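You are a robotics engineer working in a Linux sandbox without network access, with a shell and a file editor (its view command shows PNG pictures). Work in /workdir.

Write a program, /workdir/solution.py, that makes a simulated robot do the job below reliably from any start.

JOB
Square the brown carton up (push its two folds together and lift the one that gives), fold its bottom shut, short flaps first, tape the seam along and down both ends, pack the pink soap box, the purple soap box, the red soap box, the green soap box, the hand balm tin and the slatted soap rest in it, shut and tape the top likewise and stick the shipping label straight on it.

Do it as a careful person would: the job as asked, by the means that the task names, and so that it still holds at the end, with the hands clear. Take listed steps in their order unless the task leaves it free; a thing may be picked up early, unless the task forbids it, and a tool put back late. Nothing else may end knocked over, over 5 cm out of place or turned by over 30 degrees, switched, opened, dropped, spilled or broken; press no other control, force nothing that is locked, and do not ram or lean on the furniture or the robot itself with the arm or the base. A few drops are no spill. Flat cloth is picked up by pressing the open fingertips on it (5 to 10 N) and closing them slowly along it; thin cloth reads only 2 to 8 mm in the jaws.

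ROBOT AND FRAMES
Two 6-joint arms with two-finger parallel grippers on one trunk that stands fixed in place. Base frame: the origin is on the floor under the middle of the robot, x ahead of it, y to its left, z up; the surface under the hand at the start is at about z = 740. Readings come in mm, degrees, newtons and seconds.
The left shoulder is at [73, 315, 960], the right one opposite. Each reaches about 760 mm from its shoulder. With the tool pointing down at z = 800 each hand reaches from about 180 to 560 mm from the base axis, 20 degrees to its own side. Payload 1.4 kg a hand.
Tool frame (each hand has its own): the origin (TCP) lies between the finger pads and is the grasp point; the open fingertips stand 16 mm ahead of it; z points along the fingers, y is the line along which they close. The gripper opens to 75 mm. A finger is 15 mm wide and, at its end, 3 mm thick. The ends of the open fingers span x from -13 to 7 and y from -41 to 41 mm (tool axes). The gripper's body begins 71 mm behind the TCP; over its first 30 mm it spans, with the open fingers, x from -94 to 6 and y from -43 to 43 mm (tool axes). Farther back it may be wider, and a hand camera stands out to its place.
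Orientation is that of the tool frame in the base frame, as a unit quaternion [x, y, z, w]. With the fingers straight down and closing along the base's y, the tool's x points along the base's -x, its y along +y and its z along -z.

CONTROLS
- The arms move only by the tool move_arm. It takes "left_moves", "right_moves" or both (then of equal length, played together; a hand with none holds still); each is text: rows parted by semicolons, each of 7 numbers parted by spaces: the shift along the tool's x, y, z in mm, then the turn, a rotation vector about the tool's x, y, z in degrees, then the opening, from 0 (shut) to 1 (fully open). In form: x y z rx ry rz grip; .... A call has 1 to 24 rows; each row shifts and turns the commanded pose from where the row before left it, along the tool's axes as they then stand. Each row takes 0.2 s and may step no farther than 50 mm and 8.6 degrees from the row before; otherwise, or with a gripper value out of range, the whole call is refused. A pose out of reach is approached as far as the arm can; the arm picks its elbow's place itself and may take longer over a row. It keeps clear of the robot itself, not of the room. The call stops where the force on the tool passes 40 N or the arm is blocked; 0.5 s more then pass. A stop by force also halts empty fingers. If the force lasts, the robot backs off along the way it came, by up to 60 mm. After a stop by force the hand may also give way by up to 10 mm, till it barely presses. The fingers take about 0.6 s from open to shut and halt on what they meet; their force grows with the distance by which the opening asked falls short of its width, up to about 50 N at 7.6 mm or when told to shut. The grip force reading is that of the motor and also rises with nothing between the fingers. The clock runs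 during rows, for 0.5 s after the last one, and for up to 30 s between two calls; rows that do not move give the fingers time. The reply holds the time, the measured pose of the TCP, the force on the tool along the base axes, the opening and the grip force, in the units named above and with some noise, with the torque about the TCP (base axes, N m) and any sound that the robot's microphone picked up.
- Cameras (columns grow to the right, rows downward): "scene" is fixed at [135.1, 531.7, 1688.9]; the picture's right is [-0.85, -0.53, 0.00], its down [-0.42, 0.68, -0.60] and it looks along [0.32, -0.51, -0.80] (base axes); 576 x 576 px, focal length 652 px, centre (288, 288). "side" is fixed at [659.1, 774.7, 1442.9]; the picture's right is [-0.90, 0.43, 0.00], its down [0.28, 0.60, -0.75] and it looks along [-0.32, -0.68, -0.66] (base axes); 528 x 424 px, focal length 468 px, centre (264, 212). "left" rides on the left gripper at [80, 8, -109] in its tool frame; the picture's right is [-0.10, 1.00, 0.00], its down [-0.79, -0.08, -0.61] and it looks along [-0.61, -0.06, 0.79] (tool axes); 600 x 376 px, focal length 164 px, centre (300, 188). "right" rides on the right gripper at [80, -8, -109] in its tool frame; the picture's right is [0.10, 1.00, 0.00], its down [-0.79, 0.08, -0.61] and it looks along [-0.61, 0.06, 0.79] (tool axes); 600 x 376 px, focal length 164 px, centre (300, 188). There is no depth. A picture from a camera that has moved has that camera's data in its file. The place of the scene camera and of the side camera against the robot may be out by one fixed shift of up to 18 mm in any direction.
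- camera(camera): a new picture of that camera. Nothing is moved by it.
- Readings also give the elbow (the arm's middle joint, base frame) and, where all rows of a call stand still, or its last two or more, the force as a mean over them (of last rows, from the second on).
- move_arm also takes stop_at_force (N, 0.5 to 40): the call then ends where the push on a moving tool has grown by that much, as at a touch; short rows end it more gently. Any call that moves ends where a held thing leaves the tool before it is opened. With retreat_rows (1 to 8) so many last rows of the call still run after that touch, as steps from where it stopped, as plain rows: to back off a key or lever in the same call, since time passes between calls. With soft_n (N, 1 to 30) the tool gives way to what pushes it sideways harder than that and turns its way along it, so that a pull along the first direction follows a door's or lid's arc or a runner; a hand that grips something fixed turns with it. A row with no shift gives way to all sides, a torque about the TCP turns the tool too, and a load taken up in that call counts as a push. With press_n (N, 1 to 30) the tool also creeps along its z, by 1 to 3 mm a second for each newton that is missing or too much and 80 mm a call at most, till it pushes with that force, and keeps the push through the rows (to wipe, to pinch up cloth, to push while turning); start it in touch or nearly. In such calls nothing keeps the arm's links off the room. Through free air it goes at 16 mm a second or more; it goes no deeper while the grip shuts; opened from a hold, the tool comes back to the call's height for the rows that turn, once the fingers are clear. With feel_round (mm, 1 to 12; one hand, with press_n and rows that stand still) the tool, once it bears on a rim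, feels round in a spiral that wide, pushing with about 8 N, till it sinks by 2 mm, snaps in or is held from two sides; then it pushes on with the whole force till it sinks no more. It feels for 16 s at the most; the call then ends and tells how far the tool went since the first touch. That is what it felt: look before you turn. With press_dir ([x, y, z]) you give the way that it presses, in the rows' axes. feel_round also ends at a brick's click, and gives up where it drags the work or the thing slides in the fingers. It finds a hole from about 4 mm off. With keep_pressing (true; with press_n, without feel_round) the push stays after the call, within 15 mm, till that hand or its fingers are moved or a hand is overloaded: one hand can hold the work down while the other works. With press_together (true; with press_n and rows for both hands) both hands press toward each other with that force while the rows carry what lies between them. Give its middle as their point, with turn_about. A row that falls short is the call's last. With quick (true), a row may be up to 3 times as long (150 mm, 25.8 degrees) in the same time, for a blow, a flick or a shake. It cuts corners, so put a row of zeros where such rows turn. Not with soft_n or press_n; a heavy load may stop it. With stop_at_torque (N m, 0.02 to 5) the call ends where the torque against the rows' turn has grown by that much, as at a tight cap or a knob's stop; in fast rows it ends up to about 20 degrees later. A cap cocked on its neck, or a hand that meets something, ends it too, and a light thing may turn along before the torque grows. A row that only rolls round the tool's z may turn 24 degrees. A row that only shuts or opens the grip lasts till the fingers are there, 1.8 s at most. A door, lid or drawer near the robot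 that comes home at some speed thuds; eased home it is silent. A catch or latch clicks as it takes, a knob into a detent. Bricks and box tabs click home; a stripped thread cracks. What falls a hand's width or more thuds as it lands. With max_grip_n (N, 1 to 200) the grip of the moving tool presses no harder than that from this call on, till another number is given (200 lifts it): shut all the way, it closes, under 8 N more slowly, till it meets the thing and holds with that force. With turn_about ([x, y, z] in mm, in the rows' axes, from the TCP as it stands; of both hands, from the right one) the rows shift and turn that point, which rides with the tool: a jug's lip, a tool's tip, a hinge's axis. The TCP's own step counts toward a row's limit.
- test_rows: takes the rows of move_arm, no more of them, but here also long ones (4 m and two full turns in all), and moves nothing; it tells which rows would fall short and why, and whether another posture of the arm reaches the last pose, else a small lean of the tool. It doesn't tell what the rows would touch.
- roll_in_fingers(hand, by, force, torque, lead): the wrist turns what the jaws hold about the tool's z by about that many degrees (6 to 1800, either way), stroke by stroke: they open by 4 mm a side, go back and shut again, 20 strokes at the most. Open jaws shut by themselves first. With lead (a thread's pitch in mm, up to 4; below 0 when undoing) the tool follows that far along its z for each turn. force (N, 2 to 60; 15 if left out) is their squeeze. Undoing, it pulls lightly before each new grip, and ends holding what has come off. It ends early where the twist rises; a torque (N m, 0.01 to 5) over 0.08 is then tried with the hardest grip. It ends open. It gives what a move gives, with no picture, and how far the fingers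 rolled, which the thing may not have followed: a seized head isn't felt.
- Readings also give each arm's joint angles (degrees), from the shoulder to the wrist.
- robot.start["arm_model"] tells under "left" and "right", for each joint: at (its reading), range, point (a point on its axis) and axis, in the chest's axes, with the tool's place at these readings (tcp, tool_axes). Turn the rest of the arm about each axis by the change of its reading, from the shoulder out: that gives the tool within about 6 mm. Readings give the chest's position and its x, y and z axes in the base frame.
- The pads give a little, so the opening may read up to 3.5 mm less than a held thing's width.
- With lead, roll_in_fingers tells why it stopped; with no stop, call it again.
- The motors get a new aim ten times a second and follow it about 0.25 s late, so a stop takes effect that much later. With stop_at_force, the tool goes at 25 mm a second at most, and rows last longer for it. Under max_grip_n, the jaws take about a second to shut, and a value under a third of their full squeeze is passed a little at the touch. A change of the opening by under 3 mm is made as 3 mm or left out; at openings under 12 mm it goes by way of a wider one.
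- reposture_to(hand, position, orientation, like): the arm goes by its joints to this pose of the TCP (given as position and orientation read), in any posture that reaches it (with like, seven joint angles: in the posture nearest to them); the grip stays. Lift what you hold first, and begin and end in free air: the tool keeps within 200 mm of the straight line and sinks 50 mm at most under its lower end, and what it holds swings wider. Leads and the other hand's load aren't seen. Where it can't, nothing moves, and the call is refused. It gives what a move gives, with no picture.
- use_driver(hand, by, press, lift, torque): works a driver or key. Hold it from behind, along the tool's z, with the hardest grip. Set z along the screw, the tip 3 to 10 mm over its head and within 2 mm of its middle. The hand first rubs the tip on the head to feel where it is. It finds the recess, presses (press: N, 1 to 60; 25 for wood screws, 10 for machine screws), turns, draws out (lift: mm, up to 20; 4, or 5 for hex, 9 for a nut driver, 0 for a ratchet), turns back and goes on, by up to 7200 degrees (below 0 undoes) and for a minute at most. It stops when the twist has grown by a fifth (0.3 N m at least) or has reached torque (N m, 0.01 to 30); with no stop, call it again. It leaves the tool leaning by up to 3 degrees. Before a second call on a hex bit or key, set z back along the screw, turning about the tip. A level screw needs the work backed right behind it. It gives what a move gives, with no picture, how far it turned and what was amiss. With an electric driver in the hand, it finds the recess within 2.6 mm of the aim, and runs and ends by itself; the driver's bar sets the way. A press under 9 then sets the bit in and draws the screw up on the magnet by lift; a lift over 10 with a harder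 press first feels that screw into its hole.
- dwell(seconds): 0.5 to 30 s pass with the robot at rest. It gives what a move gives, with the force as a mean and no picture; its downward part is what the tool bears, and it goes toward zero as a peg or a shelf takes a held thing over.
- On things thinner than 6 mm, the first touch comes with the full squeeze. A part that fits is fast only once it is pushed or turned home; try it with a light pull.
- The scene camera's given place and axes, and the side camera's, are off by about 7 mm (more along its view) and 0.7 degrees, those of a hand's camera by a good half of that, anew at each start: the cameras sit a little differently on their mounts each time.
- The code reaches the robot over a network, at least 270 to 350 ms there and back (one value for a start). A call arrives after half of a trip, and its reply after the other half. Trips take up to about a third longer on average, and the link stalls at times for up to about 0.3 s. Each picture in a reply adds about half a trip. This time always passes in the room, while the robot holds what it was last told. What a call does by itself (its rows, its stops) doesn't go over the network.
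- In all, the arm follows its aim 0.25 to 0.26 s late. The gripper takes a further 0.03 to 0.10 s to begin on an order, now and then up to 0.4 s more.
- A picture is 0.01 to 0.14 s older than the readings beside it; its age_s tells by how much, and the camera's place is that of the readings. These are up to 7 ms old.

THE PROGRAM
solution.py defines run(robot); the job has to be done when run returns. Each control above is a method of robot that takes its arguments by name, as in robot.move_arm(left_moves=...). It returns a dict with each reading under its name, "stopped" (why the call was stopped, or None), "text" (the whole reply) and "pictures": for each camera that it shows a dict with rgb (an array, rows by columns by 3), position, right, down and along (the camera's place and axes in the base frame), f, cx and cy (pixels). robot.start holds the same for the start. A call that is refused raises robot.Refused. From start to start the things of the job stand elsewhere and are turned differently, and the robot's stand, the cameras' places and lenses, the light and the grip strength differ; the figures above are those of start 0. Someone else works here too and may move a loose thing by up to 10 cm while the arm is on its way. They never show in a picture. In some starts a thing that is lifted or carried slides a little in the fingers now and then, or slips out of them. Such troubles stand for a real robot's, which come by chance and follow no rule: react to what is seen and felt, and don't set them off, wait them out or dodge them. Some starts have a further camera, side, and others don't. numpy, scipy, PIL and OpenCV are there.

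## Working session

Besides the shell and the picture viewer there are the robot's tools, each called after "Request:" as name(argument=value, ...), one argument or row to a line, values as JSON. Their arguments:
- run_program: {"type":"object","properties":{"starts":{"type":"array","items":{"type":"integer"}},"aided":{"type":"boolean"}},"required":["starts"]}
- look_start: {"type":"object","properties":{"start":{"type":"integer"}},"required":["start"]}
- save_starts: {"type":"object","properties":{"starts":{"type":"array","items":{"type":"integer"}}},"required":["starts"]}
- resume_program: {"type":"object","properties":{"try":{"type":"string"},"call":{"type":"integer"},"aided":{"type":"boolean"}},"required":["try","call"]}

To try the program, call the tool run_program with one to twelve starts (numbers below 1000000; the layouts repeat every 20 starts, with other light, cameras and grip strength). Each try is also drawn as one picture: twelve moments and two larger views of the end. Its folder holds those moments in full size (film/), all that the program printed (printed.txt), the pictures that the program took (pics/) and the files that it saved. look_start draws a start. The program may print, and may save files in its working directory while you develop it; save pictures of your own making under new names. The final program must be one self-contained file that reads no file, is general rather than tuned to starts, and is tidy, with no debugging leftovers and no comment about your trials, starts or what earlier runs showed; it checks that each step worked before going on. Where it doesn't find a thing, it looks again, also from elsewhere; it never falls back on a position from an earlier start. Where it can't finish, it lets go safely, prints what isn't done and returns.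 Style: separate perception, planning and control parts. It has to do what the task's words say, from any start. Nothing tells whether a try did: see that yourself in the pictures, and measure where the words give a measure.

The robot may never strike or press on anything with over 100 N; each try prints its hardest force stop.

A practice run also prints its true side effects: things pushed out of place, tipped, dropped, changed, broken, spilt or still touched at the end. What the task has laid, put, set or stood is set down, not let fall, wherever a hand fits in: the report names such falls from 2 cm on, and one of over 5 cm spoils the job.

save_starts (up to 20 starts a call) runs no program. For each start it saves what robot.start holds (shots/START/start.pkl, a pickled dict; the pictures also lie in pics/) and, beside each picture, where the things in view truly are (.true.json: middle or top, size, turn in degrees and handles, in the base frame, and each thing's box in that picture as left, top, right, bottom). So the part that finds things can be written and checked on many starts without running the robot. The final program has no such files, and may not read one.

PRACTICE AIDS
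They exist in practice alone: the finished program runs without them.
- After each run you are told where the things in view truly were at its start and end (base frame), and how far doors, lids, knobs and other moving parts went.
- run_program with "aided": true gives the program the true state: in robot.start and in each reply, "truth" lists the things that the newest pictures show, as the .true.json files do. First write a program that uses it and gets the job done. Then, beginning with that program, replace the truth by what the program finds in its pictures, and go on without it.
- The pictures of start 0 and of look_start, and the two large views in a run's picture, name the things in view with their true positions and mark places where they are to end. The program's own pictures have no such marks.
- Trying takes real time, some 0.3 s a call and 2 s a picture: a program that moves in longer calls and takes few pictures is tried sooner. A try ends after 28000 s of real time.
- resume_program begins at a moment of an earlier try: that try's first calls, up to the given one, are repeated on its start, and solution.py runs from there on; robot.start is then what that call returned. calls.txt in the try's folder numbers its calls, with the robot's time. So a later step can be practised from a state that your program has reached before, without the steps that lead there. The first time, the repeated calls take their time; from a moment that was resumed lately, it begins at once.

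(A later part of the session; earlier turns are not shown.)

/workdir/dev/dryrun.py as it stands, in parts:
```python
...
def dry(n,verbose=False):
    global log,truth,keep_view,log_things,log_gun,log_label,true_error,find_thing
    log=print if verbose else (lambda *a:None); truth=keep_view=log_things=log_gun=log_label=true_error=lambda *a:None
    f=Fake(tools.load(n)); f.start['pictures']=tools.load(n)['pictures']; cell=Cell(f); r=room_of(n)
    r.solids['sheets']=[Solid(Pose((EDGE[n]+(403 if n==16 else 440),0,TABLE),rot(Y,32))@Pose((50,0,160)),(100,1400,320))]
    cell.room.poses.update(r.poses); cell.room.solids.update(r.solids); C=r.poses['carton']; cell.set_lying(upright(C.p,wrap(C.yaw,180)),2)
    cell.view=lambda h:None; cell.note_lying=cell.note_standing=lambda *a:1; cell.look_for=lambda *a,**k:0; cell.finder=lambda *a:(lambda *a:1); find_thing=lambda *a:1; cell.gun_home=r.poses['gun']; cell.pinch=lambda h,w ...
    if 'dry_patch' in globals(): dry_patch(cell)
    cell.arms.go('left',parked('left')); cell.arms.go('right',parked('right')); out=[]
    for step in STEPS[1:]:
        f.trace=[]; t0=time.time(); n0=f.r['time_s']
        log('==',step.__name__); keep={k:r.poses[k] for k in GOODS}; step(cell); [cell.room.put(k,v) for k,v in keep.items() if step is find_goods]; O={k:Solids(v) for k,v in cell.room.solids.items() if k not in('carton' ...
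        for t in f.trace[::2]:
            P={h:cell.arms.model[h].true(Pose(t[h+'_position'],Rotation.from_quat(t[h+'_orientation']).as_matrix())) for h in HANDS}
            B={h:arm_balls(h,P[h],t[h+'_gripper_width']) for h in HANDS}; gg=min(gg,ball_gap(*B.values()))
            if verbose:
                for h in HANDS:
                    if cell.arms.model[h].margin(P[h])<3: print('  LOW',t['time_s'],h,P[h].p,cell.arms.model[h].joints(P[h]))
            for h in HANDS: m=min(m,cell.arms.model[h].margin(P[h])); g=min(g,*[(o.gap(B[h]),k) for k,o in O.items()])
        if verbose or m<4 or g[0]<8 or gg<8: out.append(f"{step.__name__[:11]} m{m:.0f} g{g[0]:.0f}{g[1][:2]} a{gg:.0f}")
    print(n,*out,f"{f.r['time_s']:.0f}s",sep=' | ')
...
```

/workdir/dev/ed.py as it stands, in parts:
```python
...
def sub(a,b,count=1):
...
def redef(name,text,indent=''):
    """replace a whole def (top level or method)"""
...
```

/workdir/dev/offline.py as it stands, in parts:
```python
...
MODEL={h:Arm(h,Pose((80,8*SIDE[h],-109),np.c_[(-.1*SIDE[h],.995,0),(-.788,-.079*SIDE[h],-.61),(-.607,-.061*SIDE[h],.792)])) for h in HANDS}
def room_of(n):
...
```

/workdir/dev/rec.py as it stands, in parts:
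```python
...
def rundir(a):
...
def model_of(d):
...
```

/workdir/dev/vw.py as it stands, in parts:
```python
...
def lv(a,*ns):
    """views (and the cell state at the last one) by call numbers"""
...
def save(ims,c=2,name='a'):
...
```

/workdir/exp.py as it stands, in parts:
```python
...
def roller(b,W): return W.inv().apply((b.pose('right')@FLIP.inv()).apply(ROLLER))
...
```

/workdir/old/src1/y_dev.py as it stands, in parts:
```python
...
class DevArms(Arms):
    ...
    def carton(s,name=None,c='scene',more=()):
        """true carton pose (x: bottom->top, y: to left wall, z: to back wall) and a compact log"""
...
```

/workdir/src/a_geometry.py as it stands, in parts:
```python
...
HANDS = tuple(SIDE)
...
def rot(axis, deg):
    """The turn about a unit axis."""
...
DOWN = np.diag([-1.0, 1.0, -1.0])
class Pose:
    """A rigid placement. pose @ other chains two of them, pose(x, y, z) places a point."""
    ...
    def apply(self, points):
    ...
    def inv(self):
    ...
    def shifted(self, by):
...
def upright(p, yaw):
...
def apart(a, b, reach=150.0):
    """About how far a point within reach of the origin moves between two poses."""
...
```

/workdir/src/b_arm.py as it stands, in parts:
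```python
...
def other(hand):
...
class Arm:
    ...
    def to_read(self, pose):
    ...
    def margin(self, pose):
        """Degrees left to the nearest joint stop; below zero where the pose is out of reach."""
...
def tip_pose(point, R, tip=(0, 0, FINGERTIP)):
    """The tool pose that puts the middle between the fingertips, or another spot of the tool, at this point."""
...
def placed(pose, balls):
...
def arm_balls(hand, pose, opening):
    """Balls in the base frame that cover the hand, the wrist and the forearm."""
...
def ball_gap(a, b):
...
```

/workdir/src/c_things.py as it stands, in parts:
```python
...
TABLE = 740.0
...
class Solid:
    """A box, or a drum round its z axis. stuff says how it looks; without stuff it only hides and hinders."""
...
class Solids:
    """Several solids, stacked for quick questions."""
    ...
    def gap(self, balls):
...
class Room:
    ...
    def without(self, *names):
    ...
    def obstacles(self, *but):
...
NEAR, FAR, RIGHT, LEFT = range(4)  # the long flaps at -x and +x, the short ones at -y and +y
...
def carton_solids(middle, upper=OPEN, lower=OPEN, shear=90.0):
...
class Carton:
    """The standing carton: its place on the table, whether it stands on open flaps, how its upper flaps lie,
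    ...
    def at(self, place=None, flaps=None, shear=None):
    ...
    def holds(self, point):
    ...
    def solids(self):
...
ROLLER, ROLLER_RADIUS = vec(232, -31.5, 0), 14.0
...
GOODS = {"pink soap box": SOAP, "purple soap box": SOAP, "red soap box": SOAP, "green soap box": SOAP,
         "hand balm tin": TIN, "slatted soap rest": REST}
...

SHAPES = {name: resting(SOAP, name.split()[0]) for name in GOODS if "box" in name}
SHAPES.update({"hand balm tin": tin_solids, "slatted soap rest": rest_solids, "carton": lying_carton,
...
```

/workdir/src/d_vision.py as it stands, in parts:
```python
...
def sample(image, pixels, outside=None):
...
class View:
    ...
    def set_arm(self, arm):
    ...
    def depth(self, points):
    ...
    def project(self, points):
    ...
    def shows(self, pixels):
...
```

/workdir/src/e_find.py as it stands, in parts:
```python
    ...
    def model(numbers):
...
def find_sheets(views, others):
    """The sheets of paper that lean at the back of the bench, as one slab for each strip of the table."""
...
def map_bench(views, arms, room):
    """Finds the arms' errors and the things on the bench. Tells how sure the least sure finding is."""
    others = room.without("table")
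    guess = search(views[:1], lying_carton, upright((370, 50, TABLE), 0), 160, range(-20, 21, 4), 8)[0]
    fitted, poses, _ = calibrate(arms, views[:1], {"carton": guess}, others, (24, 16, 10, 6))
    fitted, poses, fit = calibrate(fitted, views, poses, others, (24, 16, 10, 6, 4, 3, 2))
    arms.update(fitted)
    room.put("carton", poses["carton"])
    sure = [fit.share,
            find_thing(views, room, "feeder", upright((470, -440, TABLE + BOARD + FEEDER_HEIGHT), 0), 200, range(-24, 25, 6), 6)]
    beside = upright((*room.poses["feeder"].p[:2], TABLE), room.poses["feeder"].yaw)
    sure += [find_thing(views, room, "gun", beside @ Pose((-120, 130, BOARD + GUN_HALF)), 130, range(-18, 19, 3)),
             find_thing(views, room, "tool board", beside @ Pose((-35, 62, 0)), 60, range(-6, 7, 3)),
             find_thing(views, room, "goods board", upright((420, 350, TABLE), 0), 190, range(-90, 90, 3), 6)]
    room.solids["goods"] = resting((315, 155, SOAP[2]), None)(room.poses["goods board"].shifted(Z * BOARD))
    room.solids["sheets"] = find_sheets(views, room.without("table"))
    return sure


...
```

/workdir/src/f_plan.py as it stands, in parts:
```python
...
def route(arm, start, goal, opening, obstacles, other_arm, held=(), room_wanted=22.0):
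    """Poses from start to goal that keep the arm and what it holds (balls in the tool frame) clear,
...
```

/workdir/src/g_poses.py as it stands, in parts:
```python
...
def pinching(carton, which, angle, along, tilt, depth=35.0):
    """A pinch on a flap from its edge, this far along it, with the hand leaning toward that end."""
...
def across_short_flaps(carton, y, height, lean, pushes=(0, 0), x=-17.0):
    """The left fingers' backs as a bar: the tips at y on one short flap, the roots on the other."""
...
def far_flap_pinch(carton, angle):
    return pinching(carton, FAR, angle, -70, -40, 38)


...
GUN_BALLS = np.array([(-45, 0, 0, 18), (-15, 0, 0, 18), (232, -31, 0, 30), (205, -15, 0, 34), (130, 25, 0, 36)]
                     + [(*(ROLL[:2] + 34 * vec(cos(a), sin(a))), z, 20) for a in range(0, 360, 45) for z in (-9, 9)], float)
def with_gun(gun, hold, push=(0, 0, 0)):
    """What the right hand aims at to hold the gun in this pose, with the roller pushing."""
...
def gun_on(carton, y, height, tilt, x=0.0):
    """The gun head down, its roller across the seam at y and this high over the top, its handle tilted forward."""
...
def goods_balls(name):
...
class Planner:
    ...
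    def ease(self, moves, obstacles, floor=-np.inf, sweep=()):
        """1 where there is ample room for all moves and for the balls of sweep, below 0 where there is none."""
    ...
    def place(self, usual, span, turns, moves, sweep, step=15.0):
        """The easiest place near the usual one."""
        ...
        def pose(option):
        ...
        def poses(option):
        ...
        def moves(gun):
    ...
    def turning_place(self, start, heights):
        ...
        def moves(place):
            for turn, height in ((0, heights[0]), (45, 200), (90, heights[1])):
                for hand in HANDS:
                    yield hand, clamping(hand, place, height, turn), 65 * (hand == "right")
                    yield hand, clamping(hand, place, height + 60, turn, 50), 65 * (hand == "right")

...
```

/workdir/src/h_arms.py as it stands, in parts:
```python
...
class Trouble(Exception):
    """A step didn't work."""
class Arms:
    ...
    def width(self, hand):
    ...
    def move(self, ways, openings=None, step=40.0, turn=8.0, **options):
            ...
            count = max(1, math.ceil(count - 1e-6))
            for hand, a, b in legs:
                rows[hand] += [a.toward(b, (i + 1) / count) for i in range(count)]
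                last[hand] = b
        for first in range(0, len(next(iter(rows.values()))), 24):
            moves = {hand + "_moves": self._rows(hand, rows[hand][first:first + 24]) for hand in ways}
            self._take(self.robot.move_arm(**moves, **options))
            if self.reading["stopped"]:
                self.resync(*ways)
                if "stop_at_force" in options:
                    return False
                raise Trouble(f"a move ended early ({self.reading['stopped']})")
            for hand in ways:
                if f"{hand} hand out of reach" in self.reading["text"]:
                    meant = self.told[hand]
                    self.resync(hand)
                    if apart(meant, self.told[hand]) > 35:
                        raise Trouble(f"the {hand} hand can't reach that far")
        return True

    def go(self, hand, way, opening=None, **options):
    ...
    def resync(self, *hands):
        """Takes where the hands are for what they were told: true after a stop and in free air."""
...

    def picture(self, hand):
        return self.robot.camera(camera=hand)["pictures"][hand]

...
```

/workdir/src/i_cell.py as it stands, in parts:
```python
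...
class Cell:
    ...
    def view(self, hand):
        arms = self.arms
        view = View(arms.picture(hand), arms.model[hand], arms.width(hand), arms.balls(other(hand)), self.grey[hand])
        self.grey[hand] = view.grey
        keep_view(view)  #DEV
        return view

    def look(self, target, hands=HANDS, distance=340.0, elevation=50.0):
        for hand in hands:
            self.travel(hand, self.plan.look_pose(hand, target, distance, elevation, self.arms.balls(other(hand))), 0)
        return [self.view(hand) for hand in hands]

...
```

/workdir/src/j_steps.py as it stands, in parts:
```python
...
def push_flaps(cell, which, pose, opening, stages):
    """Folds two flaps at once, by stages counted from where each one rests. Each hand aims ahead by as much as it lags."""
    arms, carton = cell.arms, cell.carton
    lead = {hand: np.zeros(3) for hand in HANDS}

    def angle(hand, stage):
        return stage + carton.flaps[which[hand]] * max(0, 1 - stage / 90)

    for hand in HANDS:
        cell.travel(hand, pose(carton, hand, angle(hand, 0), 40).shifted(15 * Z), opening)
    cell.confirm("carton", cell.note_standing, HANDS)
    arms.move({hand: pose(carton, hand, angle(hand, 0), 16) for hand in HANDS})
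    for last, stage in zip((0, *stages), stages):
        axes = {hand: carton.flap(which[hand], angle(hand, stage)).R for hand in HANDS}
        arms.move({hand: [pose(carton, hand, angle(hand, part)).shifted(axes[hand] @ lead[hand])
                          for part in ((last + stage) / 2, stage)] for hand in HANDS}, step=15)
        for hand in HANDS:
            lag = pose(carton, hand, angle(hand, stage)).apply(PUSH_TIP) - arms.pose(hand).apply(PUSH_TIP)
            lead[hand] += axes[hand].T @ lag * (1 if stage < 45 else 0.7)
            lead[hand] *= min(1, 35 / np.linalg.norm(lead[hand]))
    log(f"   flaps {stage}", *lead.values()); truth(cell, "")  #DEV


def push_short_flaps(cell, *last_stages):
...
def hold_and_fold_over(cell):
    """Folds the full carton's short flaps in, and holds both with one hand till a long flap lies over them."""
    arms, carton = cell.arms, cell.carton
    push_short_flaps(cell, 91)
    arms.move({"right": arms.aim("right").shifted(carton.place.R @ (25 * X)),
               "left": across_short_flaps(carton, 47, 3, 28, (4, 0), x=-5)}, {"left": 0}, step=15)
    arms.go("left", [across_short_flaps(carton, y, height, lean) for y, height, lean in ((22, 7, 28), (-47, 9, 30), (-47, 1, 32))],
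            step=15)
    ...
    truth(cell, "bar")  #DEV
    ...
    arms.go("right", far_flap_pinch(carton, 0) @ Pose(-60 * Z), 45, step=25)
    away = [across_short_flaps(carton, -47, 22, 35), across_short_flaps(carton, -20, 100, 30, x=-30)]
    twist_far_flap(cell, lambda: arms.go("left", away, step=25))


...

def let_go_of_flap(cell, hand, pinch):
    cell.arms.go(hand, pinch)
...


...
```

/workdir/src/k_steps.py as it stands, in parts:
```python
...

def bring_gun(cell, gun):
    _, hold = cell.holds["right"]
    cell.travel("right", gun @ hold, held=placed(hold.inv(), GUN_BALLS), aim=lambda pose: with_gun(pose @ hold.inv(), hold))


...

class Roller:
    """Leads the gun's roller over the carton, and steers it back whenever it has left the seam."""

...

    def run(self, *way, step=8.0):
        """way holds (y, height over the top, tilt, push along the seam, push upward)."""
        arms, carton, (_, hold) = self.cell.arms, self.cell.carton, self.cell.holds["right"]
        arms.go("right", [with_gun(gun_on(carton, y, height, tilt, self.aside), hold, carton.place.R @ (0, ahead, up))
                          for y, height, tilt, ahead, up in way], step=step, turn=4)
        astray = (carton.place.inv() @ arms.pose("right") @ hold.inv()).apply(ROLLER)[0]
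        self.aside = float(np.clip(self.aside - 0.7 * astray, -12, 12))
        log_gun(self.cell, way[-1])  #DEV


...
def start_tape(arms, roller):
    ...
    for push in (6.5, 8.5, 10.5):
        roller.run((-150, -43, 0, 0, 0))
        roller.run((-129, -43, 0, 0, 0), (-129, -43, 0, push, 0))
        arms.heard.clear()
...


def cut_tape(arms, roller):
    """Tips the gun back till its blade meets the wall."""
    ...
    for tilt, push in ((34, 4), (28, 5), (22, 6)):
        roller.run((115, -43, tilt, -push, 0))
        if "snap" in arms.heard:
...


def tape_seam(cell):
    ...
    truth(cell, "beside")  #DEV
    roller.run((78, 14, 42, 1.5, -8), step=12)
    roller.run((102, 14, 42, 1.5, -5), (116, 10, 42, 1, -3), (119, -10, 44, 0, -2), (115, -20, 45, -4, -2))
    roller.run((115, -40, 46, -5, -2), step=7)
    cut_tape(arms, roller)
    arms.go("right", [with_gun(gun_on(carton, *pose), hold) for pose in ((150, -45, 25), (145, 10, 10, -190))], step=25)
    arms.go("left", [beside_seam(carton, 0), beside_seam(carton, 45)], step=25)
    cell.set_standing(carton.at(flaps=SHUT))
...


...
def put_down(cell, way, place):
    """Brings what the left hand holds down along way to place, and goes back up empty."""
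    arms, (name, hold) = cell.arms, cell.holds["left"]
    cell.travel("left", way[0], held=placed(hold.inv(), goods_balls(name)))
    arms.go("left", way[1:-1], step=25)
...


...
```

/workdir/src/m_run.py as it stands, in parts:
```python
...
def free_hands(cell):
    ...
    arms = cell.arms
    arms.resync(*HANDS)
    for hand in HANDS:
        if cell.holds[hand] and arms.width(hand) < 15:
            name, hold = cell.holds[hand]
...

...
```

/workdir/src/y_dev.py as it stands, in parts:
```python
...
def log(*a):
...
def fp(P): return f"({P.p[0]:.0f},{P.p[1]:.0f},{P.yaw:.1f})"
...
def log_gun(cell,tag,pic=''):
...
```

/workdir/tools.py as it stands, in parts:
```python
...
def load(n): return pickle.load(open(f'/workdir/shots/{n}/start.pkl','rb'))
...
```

View /workdir/tmp/a.png

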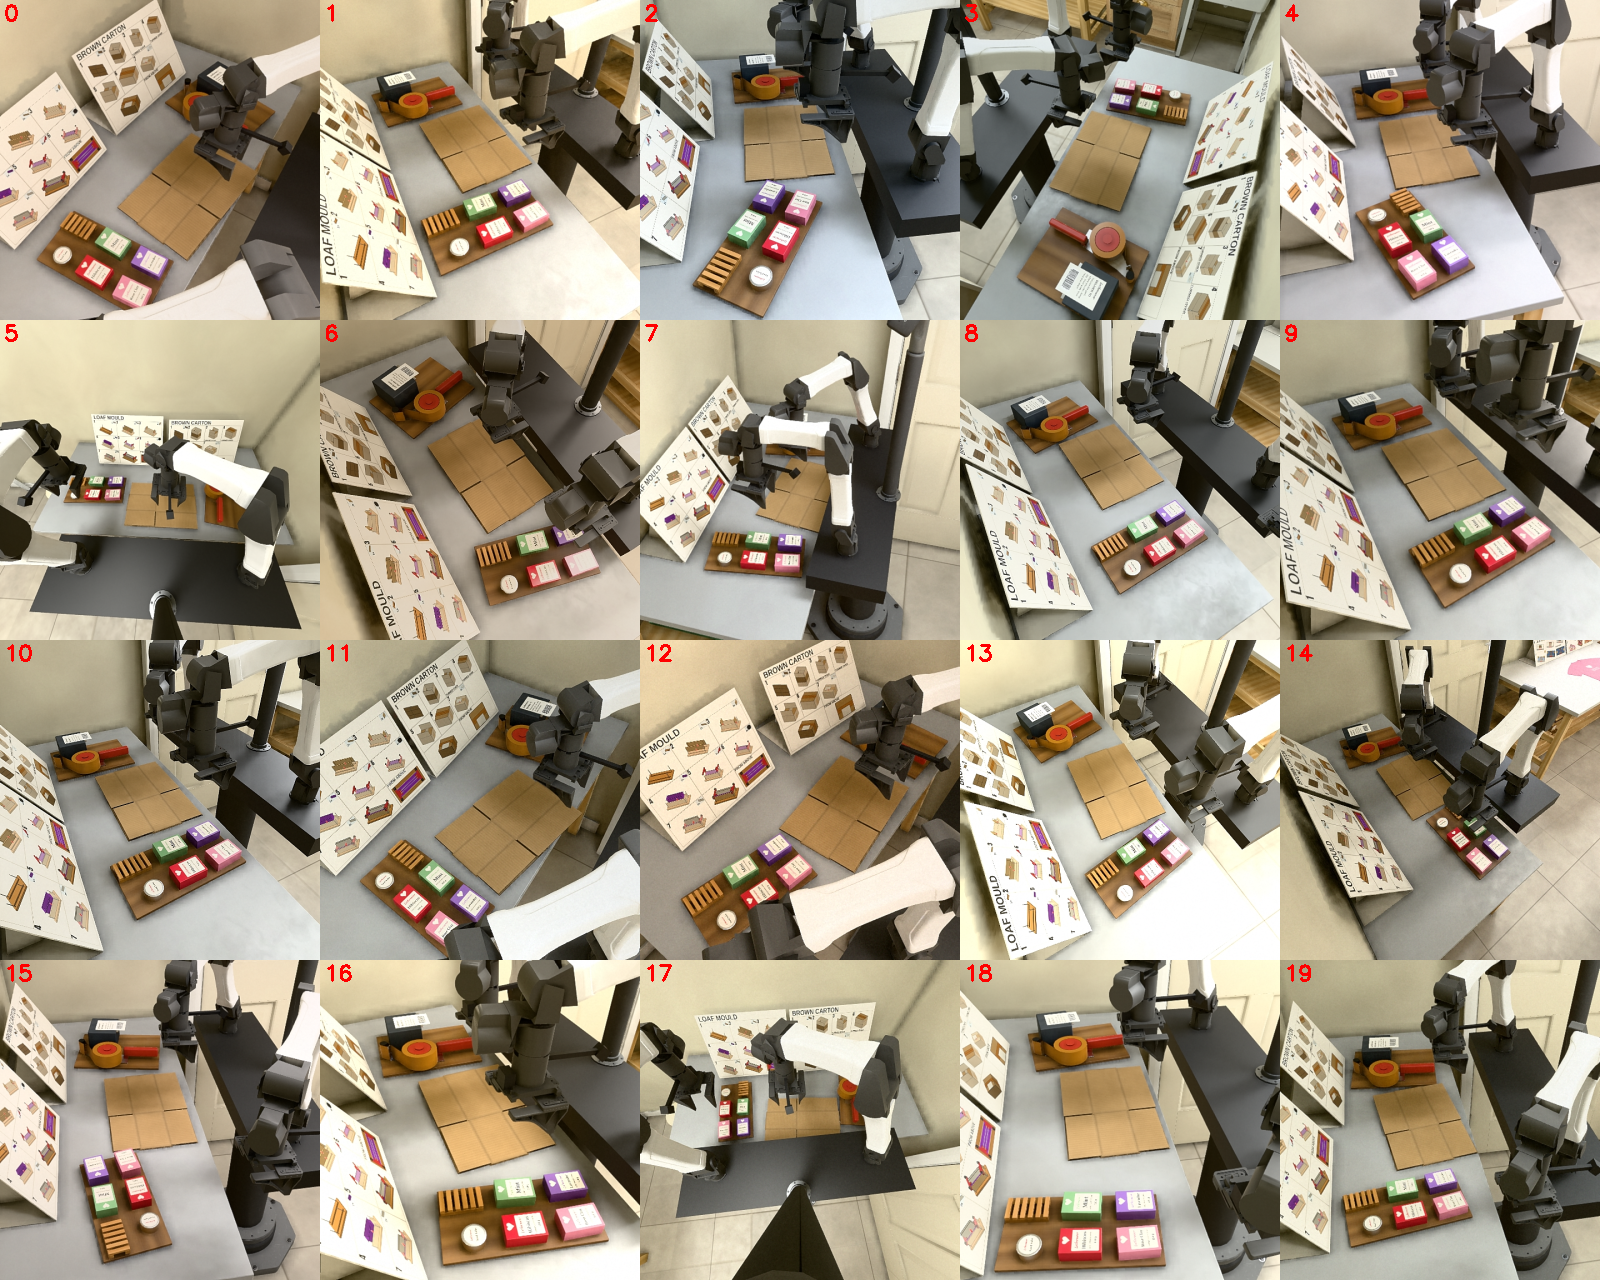

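```bash
cd /workdir && cat dev/offline.py | head -40; cat > tmp/a1.py <<'E'
exec(open('/workdir/dev/offline.py').read())
print([(n,fp(room_of(n).poses['tool board'])) for n in range(20)])
E
python3 tmp/a1.py
```

```text
exec(open('/workdir/dev/tv.py').read())
LAY=pickle.load(open('/workdir/tmp/layouts.pkl','rb'))
EDGE={n:145 if n in(6,7,14,16,17) else 195 if n in(2,4,5,9) else 295 if n==11 else 245 for n in range(20)}
MODEL={h:Arm(h,Pose((80,8*SIDE[h],-109),np.c_[(-.1*SIDE[h],.995,0),(-.788,-.079*SIDE[h],-.61),(-.607,-.061*SIDE[h],.792)])) for h in HANDS}
def room_of(n):
    P=true_poses(LAY[n]); room=Room()
    if 'gun' not in P: P['gun']=P['tool board']@Pose((-90,68,40))
    for k,p in P.items(): room.put(k,p)
    room.solids['sheets']=[Solid(Pose((EDGE[n]+405,0,TABLE),rot(Y,32))@Pose((50,0,160)),(100,1400,320))]
    return room
[(0, '(463,-400,-12.0)'), (1, '(498,-400,3.0)'), (2, '(389,-405,4.0)'), (3, '(492,-399,-5.0)'), (4, '(416,-292,0.0)'), (5, '(417,-357,-10.0)'), (6, '(377,-415,18.0)'), (7, '(383,-412,11.0)'), (8, '(498,-455,11.0)'), (9, '(438,-389,5.0)'), (10, '(509,-411,-1.0)'), (11, '(547,-362,7.0)'), (12, '(439,-406,-3.0)'), (13, '(464,-423,10.0)'), (14, '(351,-453,-11.0)'), (15, '(467,-396,-11.0)'), (16, '(347,-426,-7.0)'), (17, '(376,-393,-10.0)'), (18, '(460,-423,8.0)'), (19, '(467,-398,-5.0)')]
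```

```bash
cd /workdir && cat dev/tsurvey.py | head -30; cat > tmp/a1.py <<'E'
exec(open('/workdir/dev/vw.py').read())
ims=[]
for run in ('79_4','79_3','79_37'):
    d=rundir(run); ns=[int(f[-10:-6]) for f in sorted(glob.glob(d+'/v00*_r.pkl'))[:7]]
    V,c=lv(run,*ns); M=model_of(d)
    for v in V: v.set_arm(M['right'])
    xs=np.arange(700,0,-2.);ys=np.arange(-350,-800,-2.)
    spots=np.stack(np.meshgrid(ys,xs,[TABLE]),-1)[:,:,0][...,[1,0,2]]
    row=[]
    for v in V:
        px=v.project(spots); im=sample(v.rgb,px,0); im[~v.shows(px)|(v.depth(spots)<30)]=0
        for y in (-500,-600,-700): im[::6,int((-350-y)/2)]=(255,0,0)
        row.append(im)
    ims.append(np.hstack(row))
save(ims,1)
E
python3 tmp/a1.py
```

```text
cat: dev/tsurvey.py: No such file or directory
```

View /workdir/tmp/a.png

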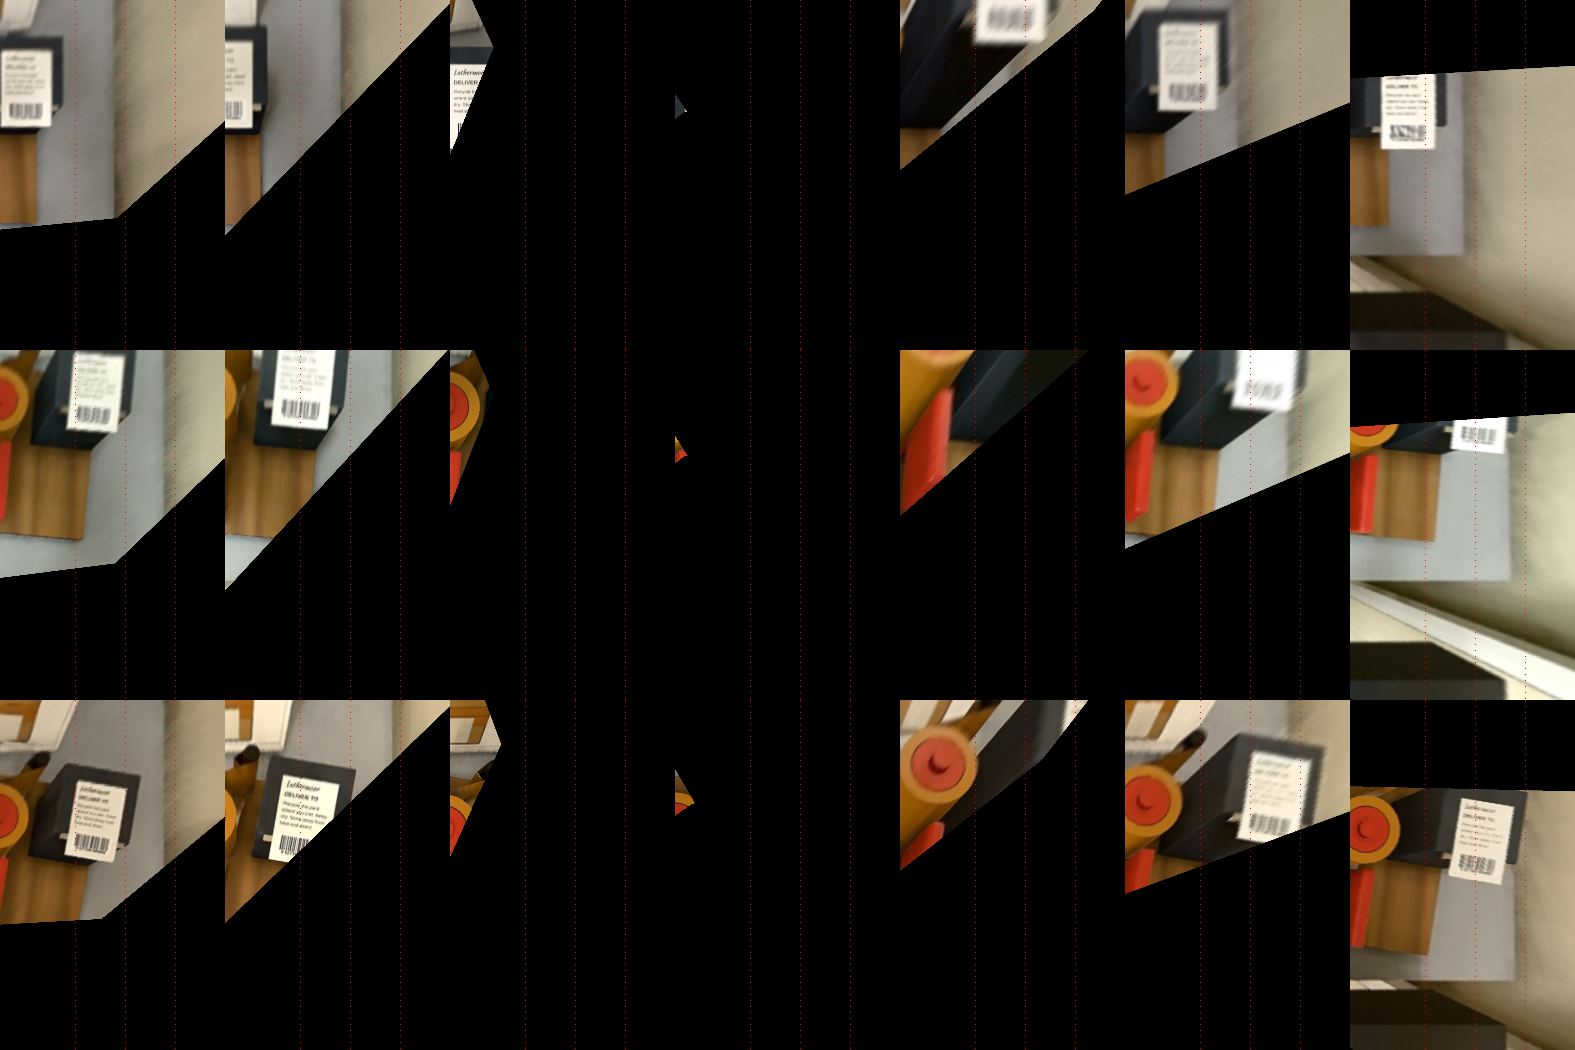

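```bash
cd /workdir && cat > tmp/a1.py <<'E'
exec(open('/workdir/dev/offline.py').read())
def bar(carton,y,h,lean,x=-17,roll=12):
    R = carton.place.R @ rot(Y, -roll) @ rot(Z, 90) @ rot(Y, lean) @ DOWN
    return tip_pose(carton.place(x,y,carton.short_hinge+h),R,(-13,0,16))
for yaw in (-36,-24):
  c=Carton(upright((375,0,TABLE),yaw),False)
  for along,tilt in ((-70,-40),(-85,-40),(-85,-48),(-85,-55)):
    for roll in (12,4,20):
      L=[bar(c,-47,-1,38,roll=roll),bar(c,-47,18,36,roll=roll),bar(c,-35,16,37,roll=roll),bar(c,5,28,35,roll=roll),bar(c,40,100,30,-30,roll)]
      Rr=[pinching(c,FAR,a,along,tilt,38) for a in (0,30,45,60)]
      g=[round(ball_gap(arm_balls('left',l,0),arm_balls('right',Rr[2],3))) for l in L]
      cs=Solids(c.at(flaps=(0,45,90,90)).solids()[:]); 
      near=Solids([carton_solids(c.place.shifted(Z*c.middle),(0,45,90,90))[i] for i in (1,4)])
      print(yaw,along,tilt,roll,g,'mL',round(min(MODEL['left'].margin(l) for l in L)),'mR',[round(MODEL['right'].margin(r)) for r in Rr+[Rr[0]@Pose(-60*Z)]],'flapsL',[round(near.gap(arm_balls('left',l,0))) for l in L],'nearR',round(Solids([carton_solids(c.place.shifted(Z*c.middle),(0,45,90,90))[1]]).gap(arm_balls('right',Rr[3],3))))
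E
python3 tmp/a1.py
```

```text
-36 -70 -40 12 [7, 12, 20, 53, 72] mL 23 mR [52, 36, 30, 26, 52] flapsL [0, 3, 2, 4, 47] nearR -18
-36 -70 -40 4 [-2, 5, 14, 49, 72] mL 12 mR [52, 36, 30, 26, 52] flapsL [-1, -1, -2, 7, 49] nearR -18
-36 -70 -40 20 [13, 22, 28, 60, 72] mL 33 mR [52, 36, 30, 26, 52] flapsL [-10, -9, -10, -6, 44] nearR -18
-36 -85 -40 12 [19, 21, 32, 65, 87] mL 23 mR [49, 33, 27, 22, 50] flapsL [0, 3, 2, 4, 47] nearR -18
-36 -85 -40 4 [12, 15, 26, 62, 87] mL 12 mR [49, 33, 27, 22, 50] flapsL [-1, -1, -2, 7, 49] nearR -18
-36 -85 -40 20 [24, 30, 39, 72, 87] mL 33 mR [49, 33, 27, 22, 50] flapsL [-10, -9, -10, -6, 44] nearR -18
-36 -85 -48 12 [32, 36, 48, 81, 103] mL 23 mR [40, 25, 19, 15, 40] flapsL [0, 3, 2, 4, 47] nearR -16
-36 -85 -48 4 [27, 31, 43, 79, 103] mL 12 mR [40, 25, 19, 15, 40] flapsL [-1, -1, -2, 7, 49] nearR -16
-36 -85 -48 20 [39, 43, 54, 85, 103] mL 33 mR [40, 25, 19, 15, 40] flapsL [-10, -9, -10, -6, 44] nearR -16
-36 -85 -55 12 [43, 50, 59, 93, 117] mL 23 mR [33, 19, 13, 10, 32] flapsL [0, 3, 2, 4, 47] nearR -1
-36 -85 -55 4 [39, 46, 56, 91, 117] mL 12 mR [33, 19, 13, 10, 32] flapsL [-1, -1, -2, 7, 49] nearR -1
-36 -85 -55 20 [50, 53, 62, 93, 117] mL 33 mR [33, 19, 13, 10, 32] flapsL [-10, -9, -10, -6, 44] nearR -1
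-24 -70 -40 12 [7, 12, 20, 53, 72] mL 17 mR [61, 37, 27, 20, 52] flapsL [0, 3, 2, 4, 47] nearR -18
-24 -70 -40 4 [-2, 5, 14, 49, 72] mL 17 mR [61, 37, 27, 20, 52] flapsL [-1, -1, -2, 7, 49] nearR -18
-24 -70 -40 20 [13, 22, 28, 60, 72] mL 17 mR [61, 37, 27, 20, 52] flapsL [-10, -9, -10, -6, 44] nearR -18
-24 -85 -40 12 [19, 21, 32, 65, 87] mL 17 mR [59, 34, 24, 17, 51] flapsL [0, 3, 2, 4, 47] nearR -18
-24 -85 -40 4 [12, 15, 26, 62, 87] mL 17 mR [59, 34, 24, 17, 51] flapsL [-1, -1, -2, 7, 49] nearR -18
-24 -85 -40 20 [24, 30, 39, 72, 87] mL 17 mR [59, 34, 24, 17, 51] flapsL [-10, -9, -10, -6, 44] nearR -18
-24 -85 -48 12 [32, 36, 48, 81, 103] mL 17 mR [52, 28, 18, 12, 49] flapsL [0, 3, 2, 4, 47] nearR -16
-24 -85 -48 4 [27, 31, 43, 79, 103] mL 17 mR [52, 28, 18, 12, 49] flapsL [-1, -1, -2, 7, 49] nearR -16
-24 -85 -48 20 [39, 43, 54, 85, 103] mL 17 mR [52, 28, 18, 12, 49] flapsL [-10, -9, -10, -6, 44] nearR -16
-24 -85 -55 12 [43, 50, 59, 93, 117] mL 17 mR [45, 23, 14, 5, 42] flapsL [0, 3, 2, 4, 47] nearR -1
-24 -85 -55 4 [39, 46, 56, 91, 117] mL 17 mR [45, 23, 14, 5, 42] flapsL [-1, -1, -2, 7, 49] nearR -1
-24 -85 -55 20 [50, 53, 62, 93, 117] mL 17 mR [45, 23, 14, 5, 42] flapsL [-10, -9, -10, -6, 44] nearR -1
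```

```bash
cd /workdir && cat > tmp/e1.py <<'E'
exec(open('/workdir/dev/ed.py').read())
sub("return pinching(carton, FAR, angle, -70, -40, 38)","return pinching(carton, FAR, angle, -85, -52, 38)")
sub("away = [across_short_flaps(carton, -47, 22, 35), across_short_flaps(carton, -20, 100, 30, x=-30)]",
    "away = [across_short_flaps(carton, *pose) for pose in ((-42, 18, 36), (0, 32, 34), (35, 100, 30, (0, 0), -30))]")
sub('''SHAPES = {name: resting''','''def wall_solids(board):
    """The wall that stands beyond the tool board, with more room left at its door, where the elbow swings."""
    return [Solid(Pose((x, board.p[1] - out - 200, 1100)), (800, 400, 1000)) for x, out in ((550, 250), (-250, 200))]


SHAPES = {name: resting''')
sub('''    room.solids["sheets"] = find_sheets(views, room.without("table"))
''','''    room.solids["sheets"] = find_sheets(views, room.without("table"))
    room.solids["wall"] = wall_solids(room.poses["tool board"])
''')
redef("travel",'''    def load(self, hand):
        """Balls in the tool frame that cover what a hand holds."""
        if not self.holds[hand]:
            return ()
        name, hold = self.holds[hand]
        return placed(hold.inv(), GUN_BALLS if name == "gun" else goods_balls(name))

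    def balls(self, hand):
        return np.vstack([self.arms.balls(hand), placed(self.arms.pose(hand), self.load(hand))])

    def travel(self, hand, goal, opening=None, held=()):
        """Takes a hand to goal through free air."""
        arms, held = self.arms, held or self.load(hand)
        name, hold = self.holds[hand] or (None, None)

        def aim(pose):
            return with_gun(pose @ hold.inv(), hold) if name == "gun" else pose

        way, short = route(arms.model[hand], arms.pose(hand), goal, max(arms.width(hand), opening or 0),
                           self.room.obstacles(), self.balls(other(hand)), held)
        if short: log(f"   route {hand} short {short:.0f}")  #DEV
        if short > 20:
            raise Trouble(f"no free way for the {hand} hand")
        pace = {"step": 32, "turn": 6.5} if len(held) else {"step": 48, "turn": 8.5}
        arms.go(hand, [aim(pose) for pose in way], opening, **pace)
        if apart(arms.pose(hand), goal, 100) > 14:
            log(f"   astray {hand} {apart(arms.pose(hand), goal, 100):.0f}")  #DEV
            arms.take_for_aim(hand, aim(arms.pose(hand)))
            arms.go(hand, aim(goal))
''','    ')
sub('''    def picture(self, hand):''','''    def take_for_aim(self, hand, pose):
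        self.told[hand] = self.model[hand].to_read(pose)

    def picture(self, hand):''')
sub("arms.width(hand), arms.balls(other(hand)), self.grey[hand])","arms.width(hand), self.balls(other(hand)), self.grey[hand])")
sub("elevation, self.arms.balls(other(hand))), 0)","elevation, self.balls(other(hand))), 0)")
redef("bring_gun",'''def bring_gun(cell, gun):
    cell.travel("right", gun @ cell.holds["right"][1])
''')
sub('''    arms, (name, hold) = cell.arms, cell.holds["left"]
    cell.travel("left", way[0], held=placed(hold.inv(), goods_balls(name)))''','''    arms, (name, _) = cell.arms, cell.holds["left"]
    cell.travel("left", way[0])''')
sub('''        astray = (carton.place.inv() @ arms.pose("right") @ hold.inv()).apply(ROLLER)[0]
        self.aside = float(np.clip(self.aside - 0.7 * astray, -12, 12))
        log_gun(self.cell, way[-1])  #DEV
''','''        astray, _, height = (carton.place.inv() @ arms.pose("right") @ hold.inv()).apply(ROLLER)
        self.aside = float(np.clip(self.aside - 0.7 * astray, -12, 12))
        log_gun(self.cell, way[-1])  #DEV
        return height - carton.top - way[-1][1]
''')
sub('''"""way holds (y, height over the top, tilt, push along the seam, push upward)."""''','''"""way holds (y, height over the top, tilt, push along the seam, push upward).
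        Gives by how much the roller ends too high."""''')
sub('''def cut_tape(arms, roller):''','''def cut_tape(arms, roller, height):''')
sub("roller.run((115, -43, tilt, -push, 0))","roller.run((115, height, tilt, -push, 0))")
sub('''    roller.run((78, 14, 42, 1.5, -8), step=12)
    roller.run((102, 14, 42, 1.5, -5), (116, 10, 42, 1, -3), (119, -10, 44, 0, -2), (115, -20, 45, -4, -2))
    roller.run((115, -40, 46, -5, -2), step=7)
    cut_tape(arms, roller)
    arms.go("right", [with_gun(gun_on(carton, *pose), hold) for pose in ((150, -45, 25), (145, 10, 10, -190))], step=25)
''','''    misread = roller.run((78, 14, 42, 1.5, -8), step=12) + 2
    high = roller.run((102, 14, 42, 1.5, -5), (116, 10, 42, 1, -3), (119, -10, 44, 0, -2), (115, -20, 45, -4, -2))
    end = -TAIL + misread - high
    roller.run((115, end, 46, -5, -2), step=7)
    cut_tape(arms, roller, end - 4)
    arms.go("right", with_gun(gun_on(carton, 150, -45, 25), hold), step=25)
''')
sub("class Roller:","TAIL = 43.0  # how far the tape goes down each end\n\n\nclass Roller:")
sub("roller.run((-150, -43, 0, 0, 0))\n        roller.run((-129, -43, 0, 0, 0), (-129, -43, 0, push, 0))","roller.run((-150, -TAIL, 0, 0, 0))\n        roller.run((-129, -TAIL, 0, 0, 0), (-129, -TAIL, 0, push, 0))")
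sub('''    arms.resync(*HANDS)
    for hand in HANDS:
        if cell.holds[hand] and''','''    for hand in HANDS:
        if cell.holds[hand] and''')
sub('''                self.resync(*ways)
                if "stop_at_force" in options:
                    return False
''','''                if "stop_at_force" in options:
                    self.resync(*ways)
                    return False
                self.resync(*HANDS)
''')
sub('''    arms, carton = cell.arms, cell.carton
    push_short_flaps(cell, 91)''','''    make_room(cell, folding_moves, move_to_fold)
    arms, carton = cell.arms, cell.carton
    push_short_flaps(cell, 91)''')
sub('''    arms, carton = cell.arms, cell.carton
    push_short_flaps(cell, 91, 115''','''    make_room(cell, folding_moves, move_to_fold)
    arms, carton = cell.arms, cell.carton
    push_short_flaps(cell, 91, 115''')
sub('''def let_go_of_flap(''','''def make_room(cell, moves, move_carton):
    """Has the carton moved if the moves to come can't be made where it stands."""
    if cell.plan.ease(moves(cell.carton), cell.room.obstacles("table", "carton", *GOODS)) < 0:
        log("   make room")  #DEV
        move_carton(cell)


def let_go_of_flap(''')
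E
python3 tmp/e1.py && ./mk && sed -i "s/    cell.room.poses.update(r.poses)/    r.solids['wall']=wall_solids(r.poses['tool board']); cell.room.poses.update(r.poses)/; s/if verbose or m<4 or g\[0\]<8 or gg<8/if verbose or m<4 or g[0]<(5 if g[1] in('goods board','tool board') else 8) and step is not stick_label or gg<15/" dev/dryrun.py && cat > dr <<'E'
#!/bin/bash
cd /workdir; (python3 dev/dryrun.py 0 1 2 3 4 5 6 7 8 9 > tmp/d1.txt 2>&1 & python3 dev/dryrun.py 10 11 12 13 14 15 16 17 18 19 > tmp/d2.txt 2>&1; wait); cat tmp/d1.txt tmp/d2.txt | cut -c1-260
E
chmod +x dr; ./dr
```

```text
0 | tape_seam m8 g2to a28 | tape_seam m10 g2to a27 | 498s
1 | tape_seam m8 g1to a25 | tape_seam m10 g1to a25 | 500s
2 | tape_seam m8 g2to a28 | tape_seam m10 g2to a24 | 530s
3 | tape_seam m8 g1to a28 | tape_seam m10 g1to a25 | 498s
4 | tape_seam m5 g2to a28 | tape_seam m10 g2to a24 | 520s
5 | tape_seam m8 g2to a25 | tape_seam m10 g2to a24 | 506s
6 | tape_seam m8 g1to a25 | tape_seam m10 g1to a27 | 523s
7 | square_up m10 g0ro a94 | tape_seam m8 g1to a25 | tape_seam m10 g1to a27 | 536s
8 | tape_seam m8 g0to a25 | tape_seam m10 g-0to a26 | 503s
9 | tape_seam m8 g1to a28 | tape_seam m10 g1to a27 | 513s
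10 | tape_seam m6 g1to a25 | tape_seam m10 g1to a23 | 508s
11 | tape_seam m5 g1to a25 | tape_seam m10 g1to a24 | 503s
12 | tape_seam m8 g1to a28 | tape_seam m10 g1to a27 | 505s
13 | tape_seam m8 g1to a25 | tape_seam m10 g1to a25 | 502s
14 | tape_seam m8 g2to a25 | tape_seam m4 g1ro a18 | 513s
15 | tape_seam m8 g2to a28 | pack the gr m2 g8go a99 | tape_seam m10 g1to a27 | 504s
16 | tape_seam m6 g2to a20 | turn_on_end m-0 g5ro a99 | tape_seam m10 g2ro a26 | 525s
17 | square_up m10 g-1ro a93 | stand_up m6 g1ro a99 | tape_seam m8 g2to a25 | tape_seam m10 g2to a27 | 531s
18 | tape_seam m8 g1to a25 | tape_seam m10 g1to a27 | 496s
19 | tape_seam m8 g1to a28 | tape_seam m10 g1to a25 | 500s
```

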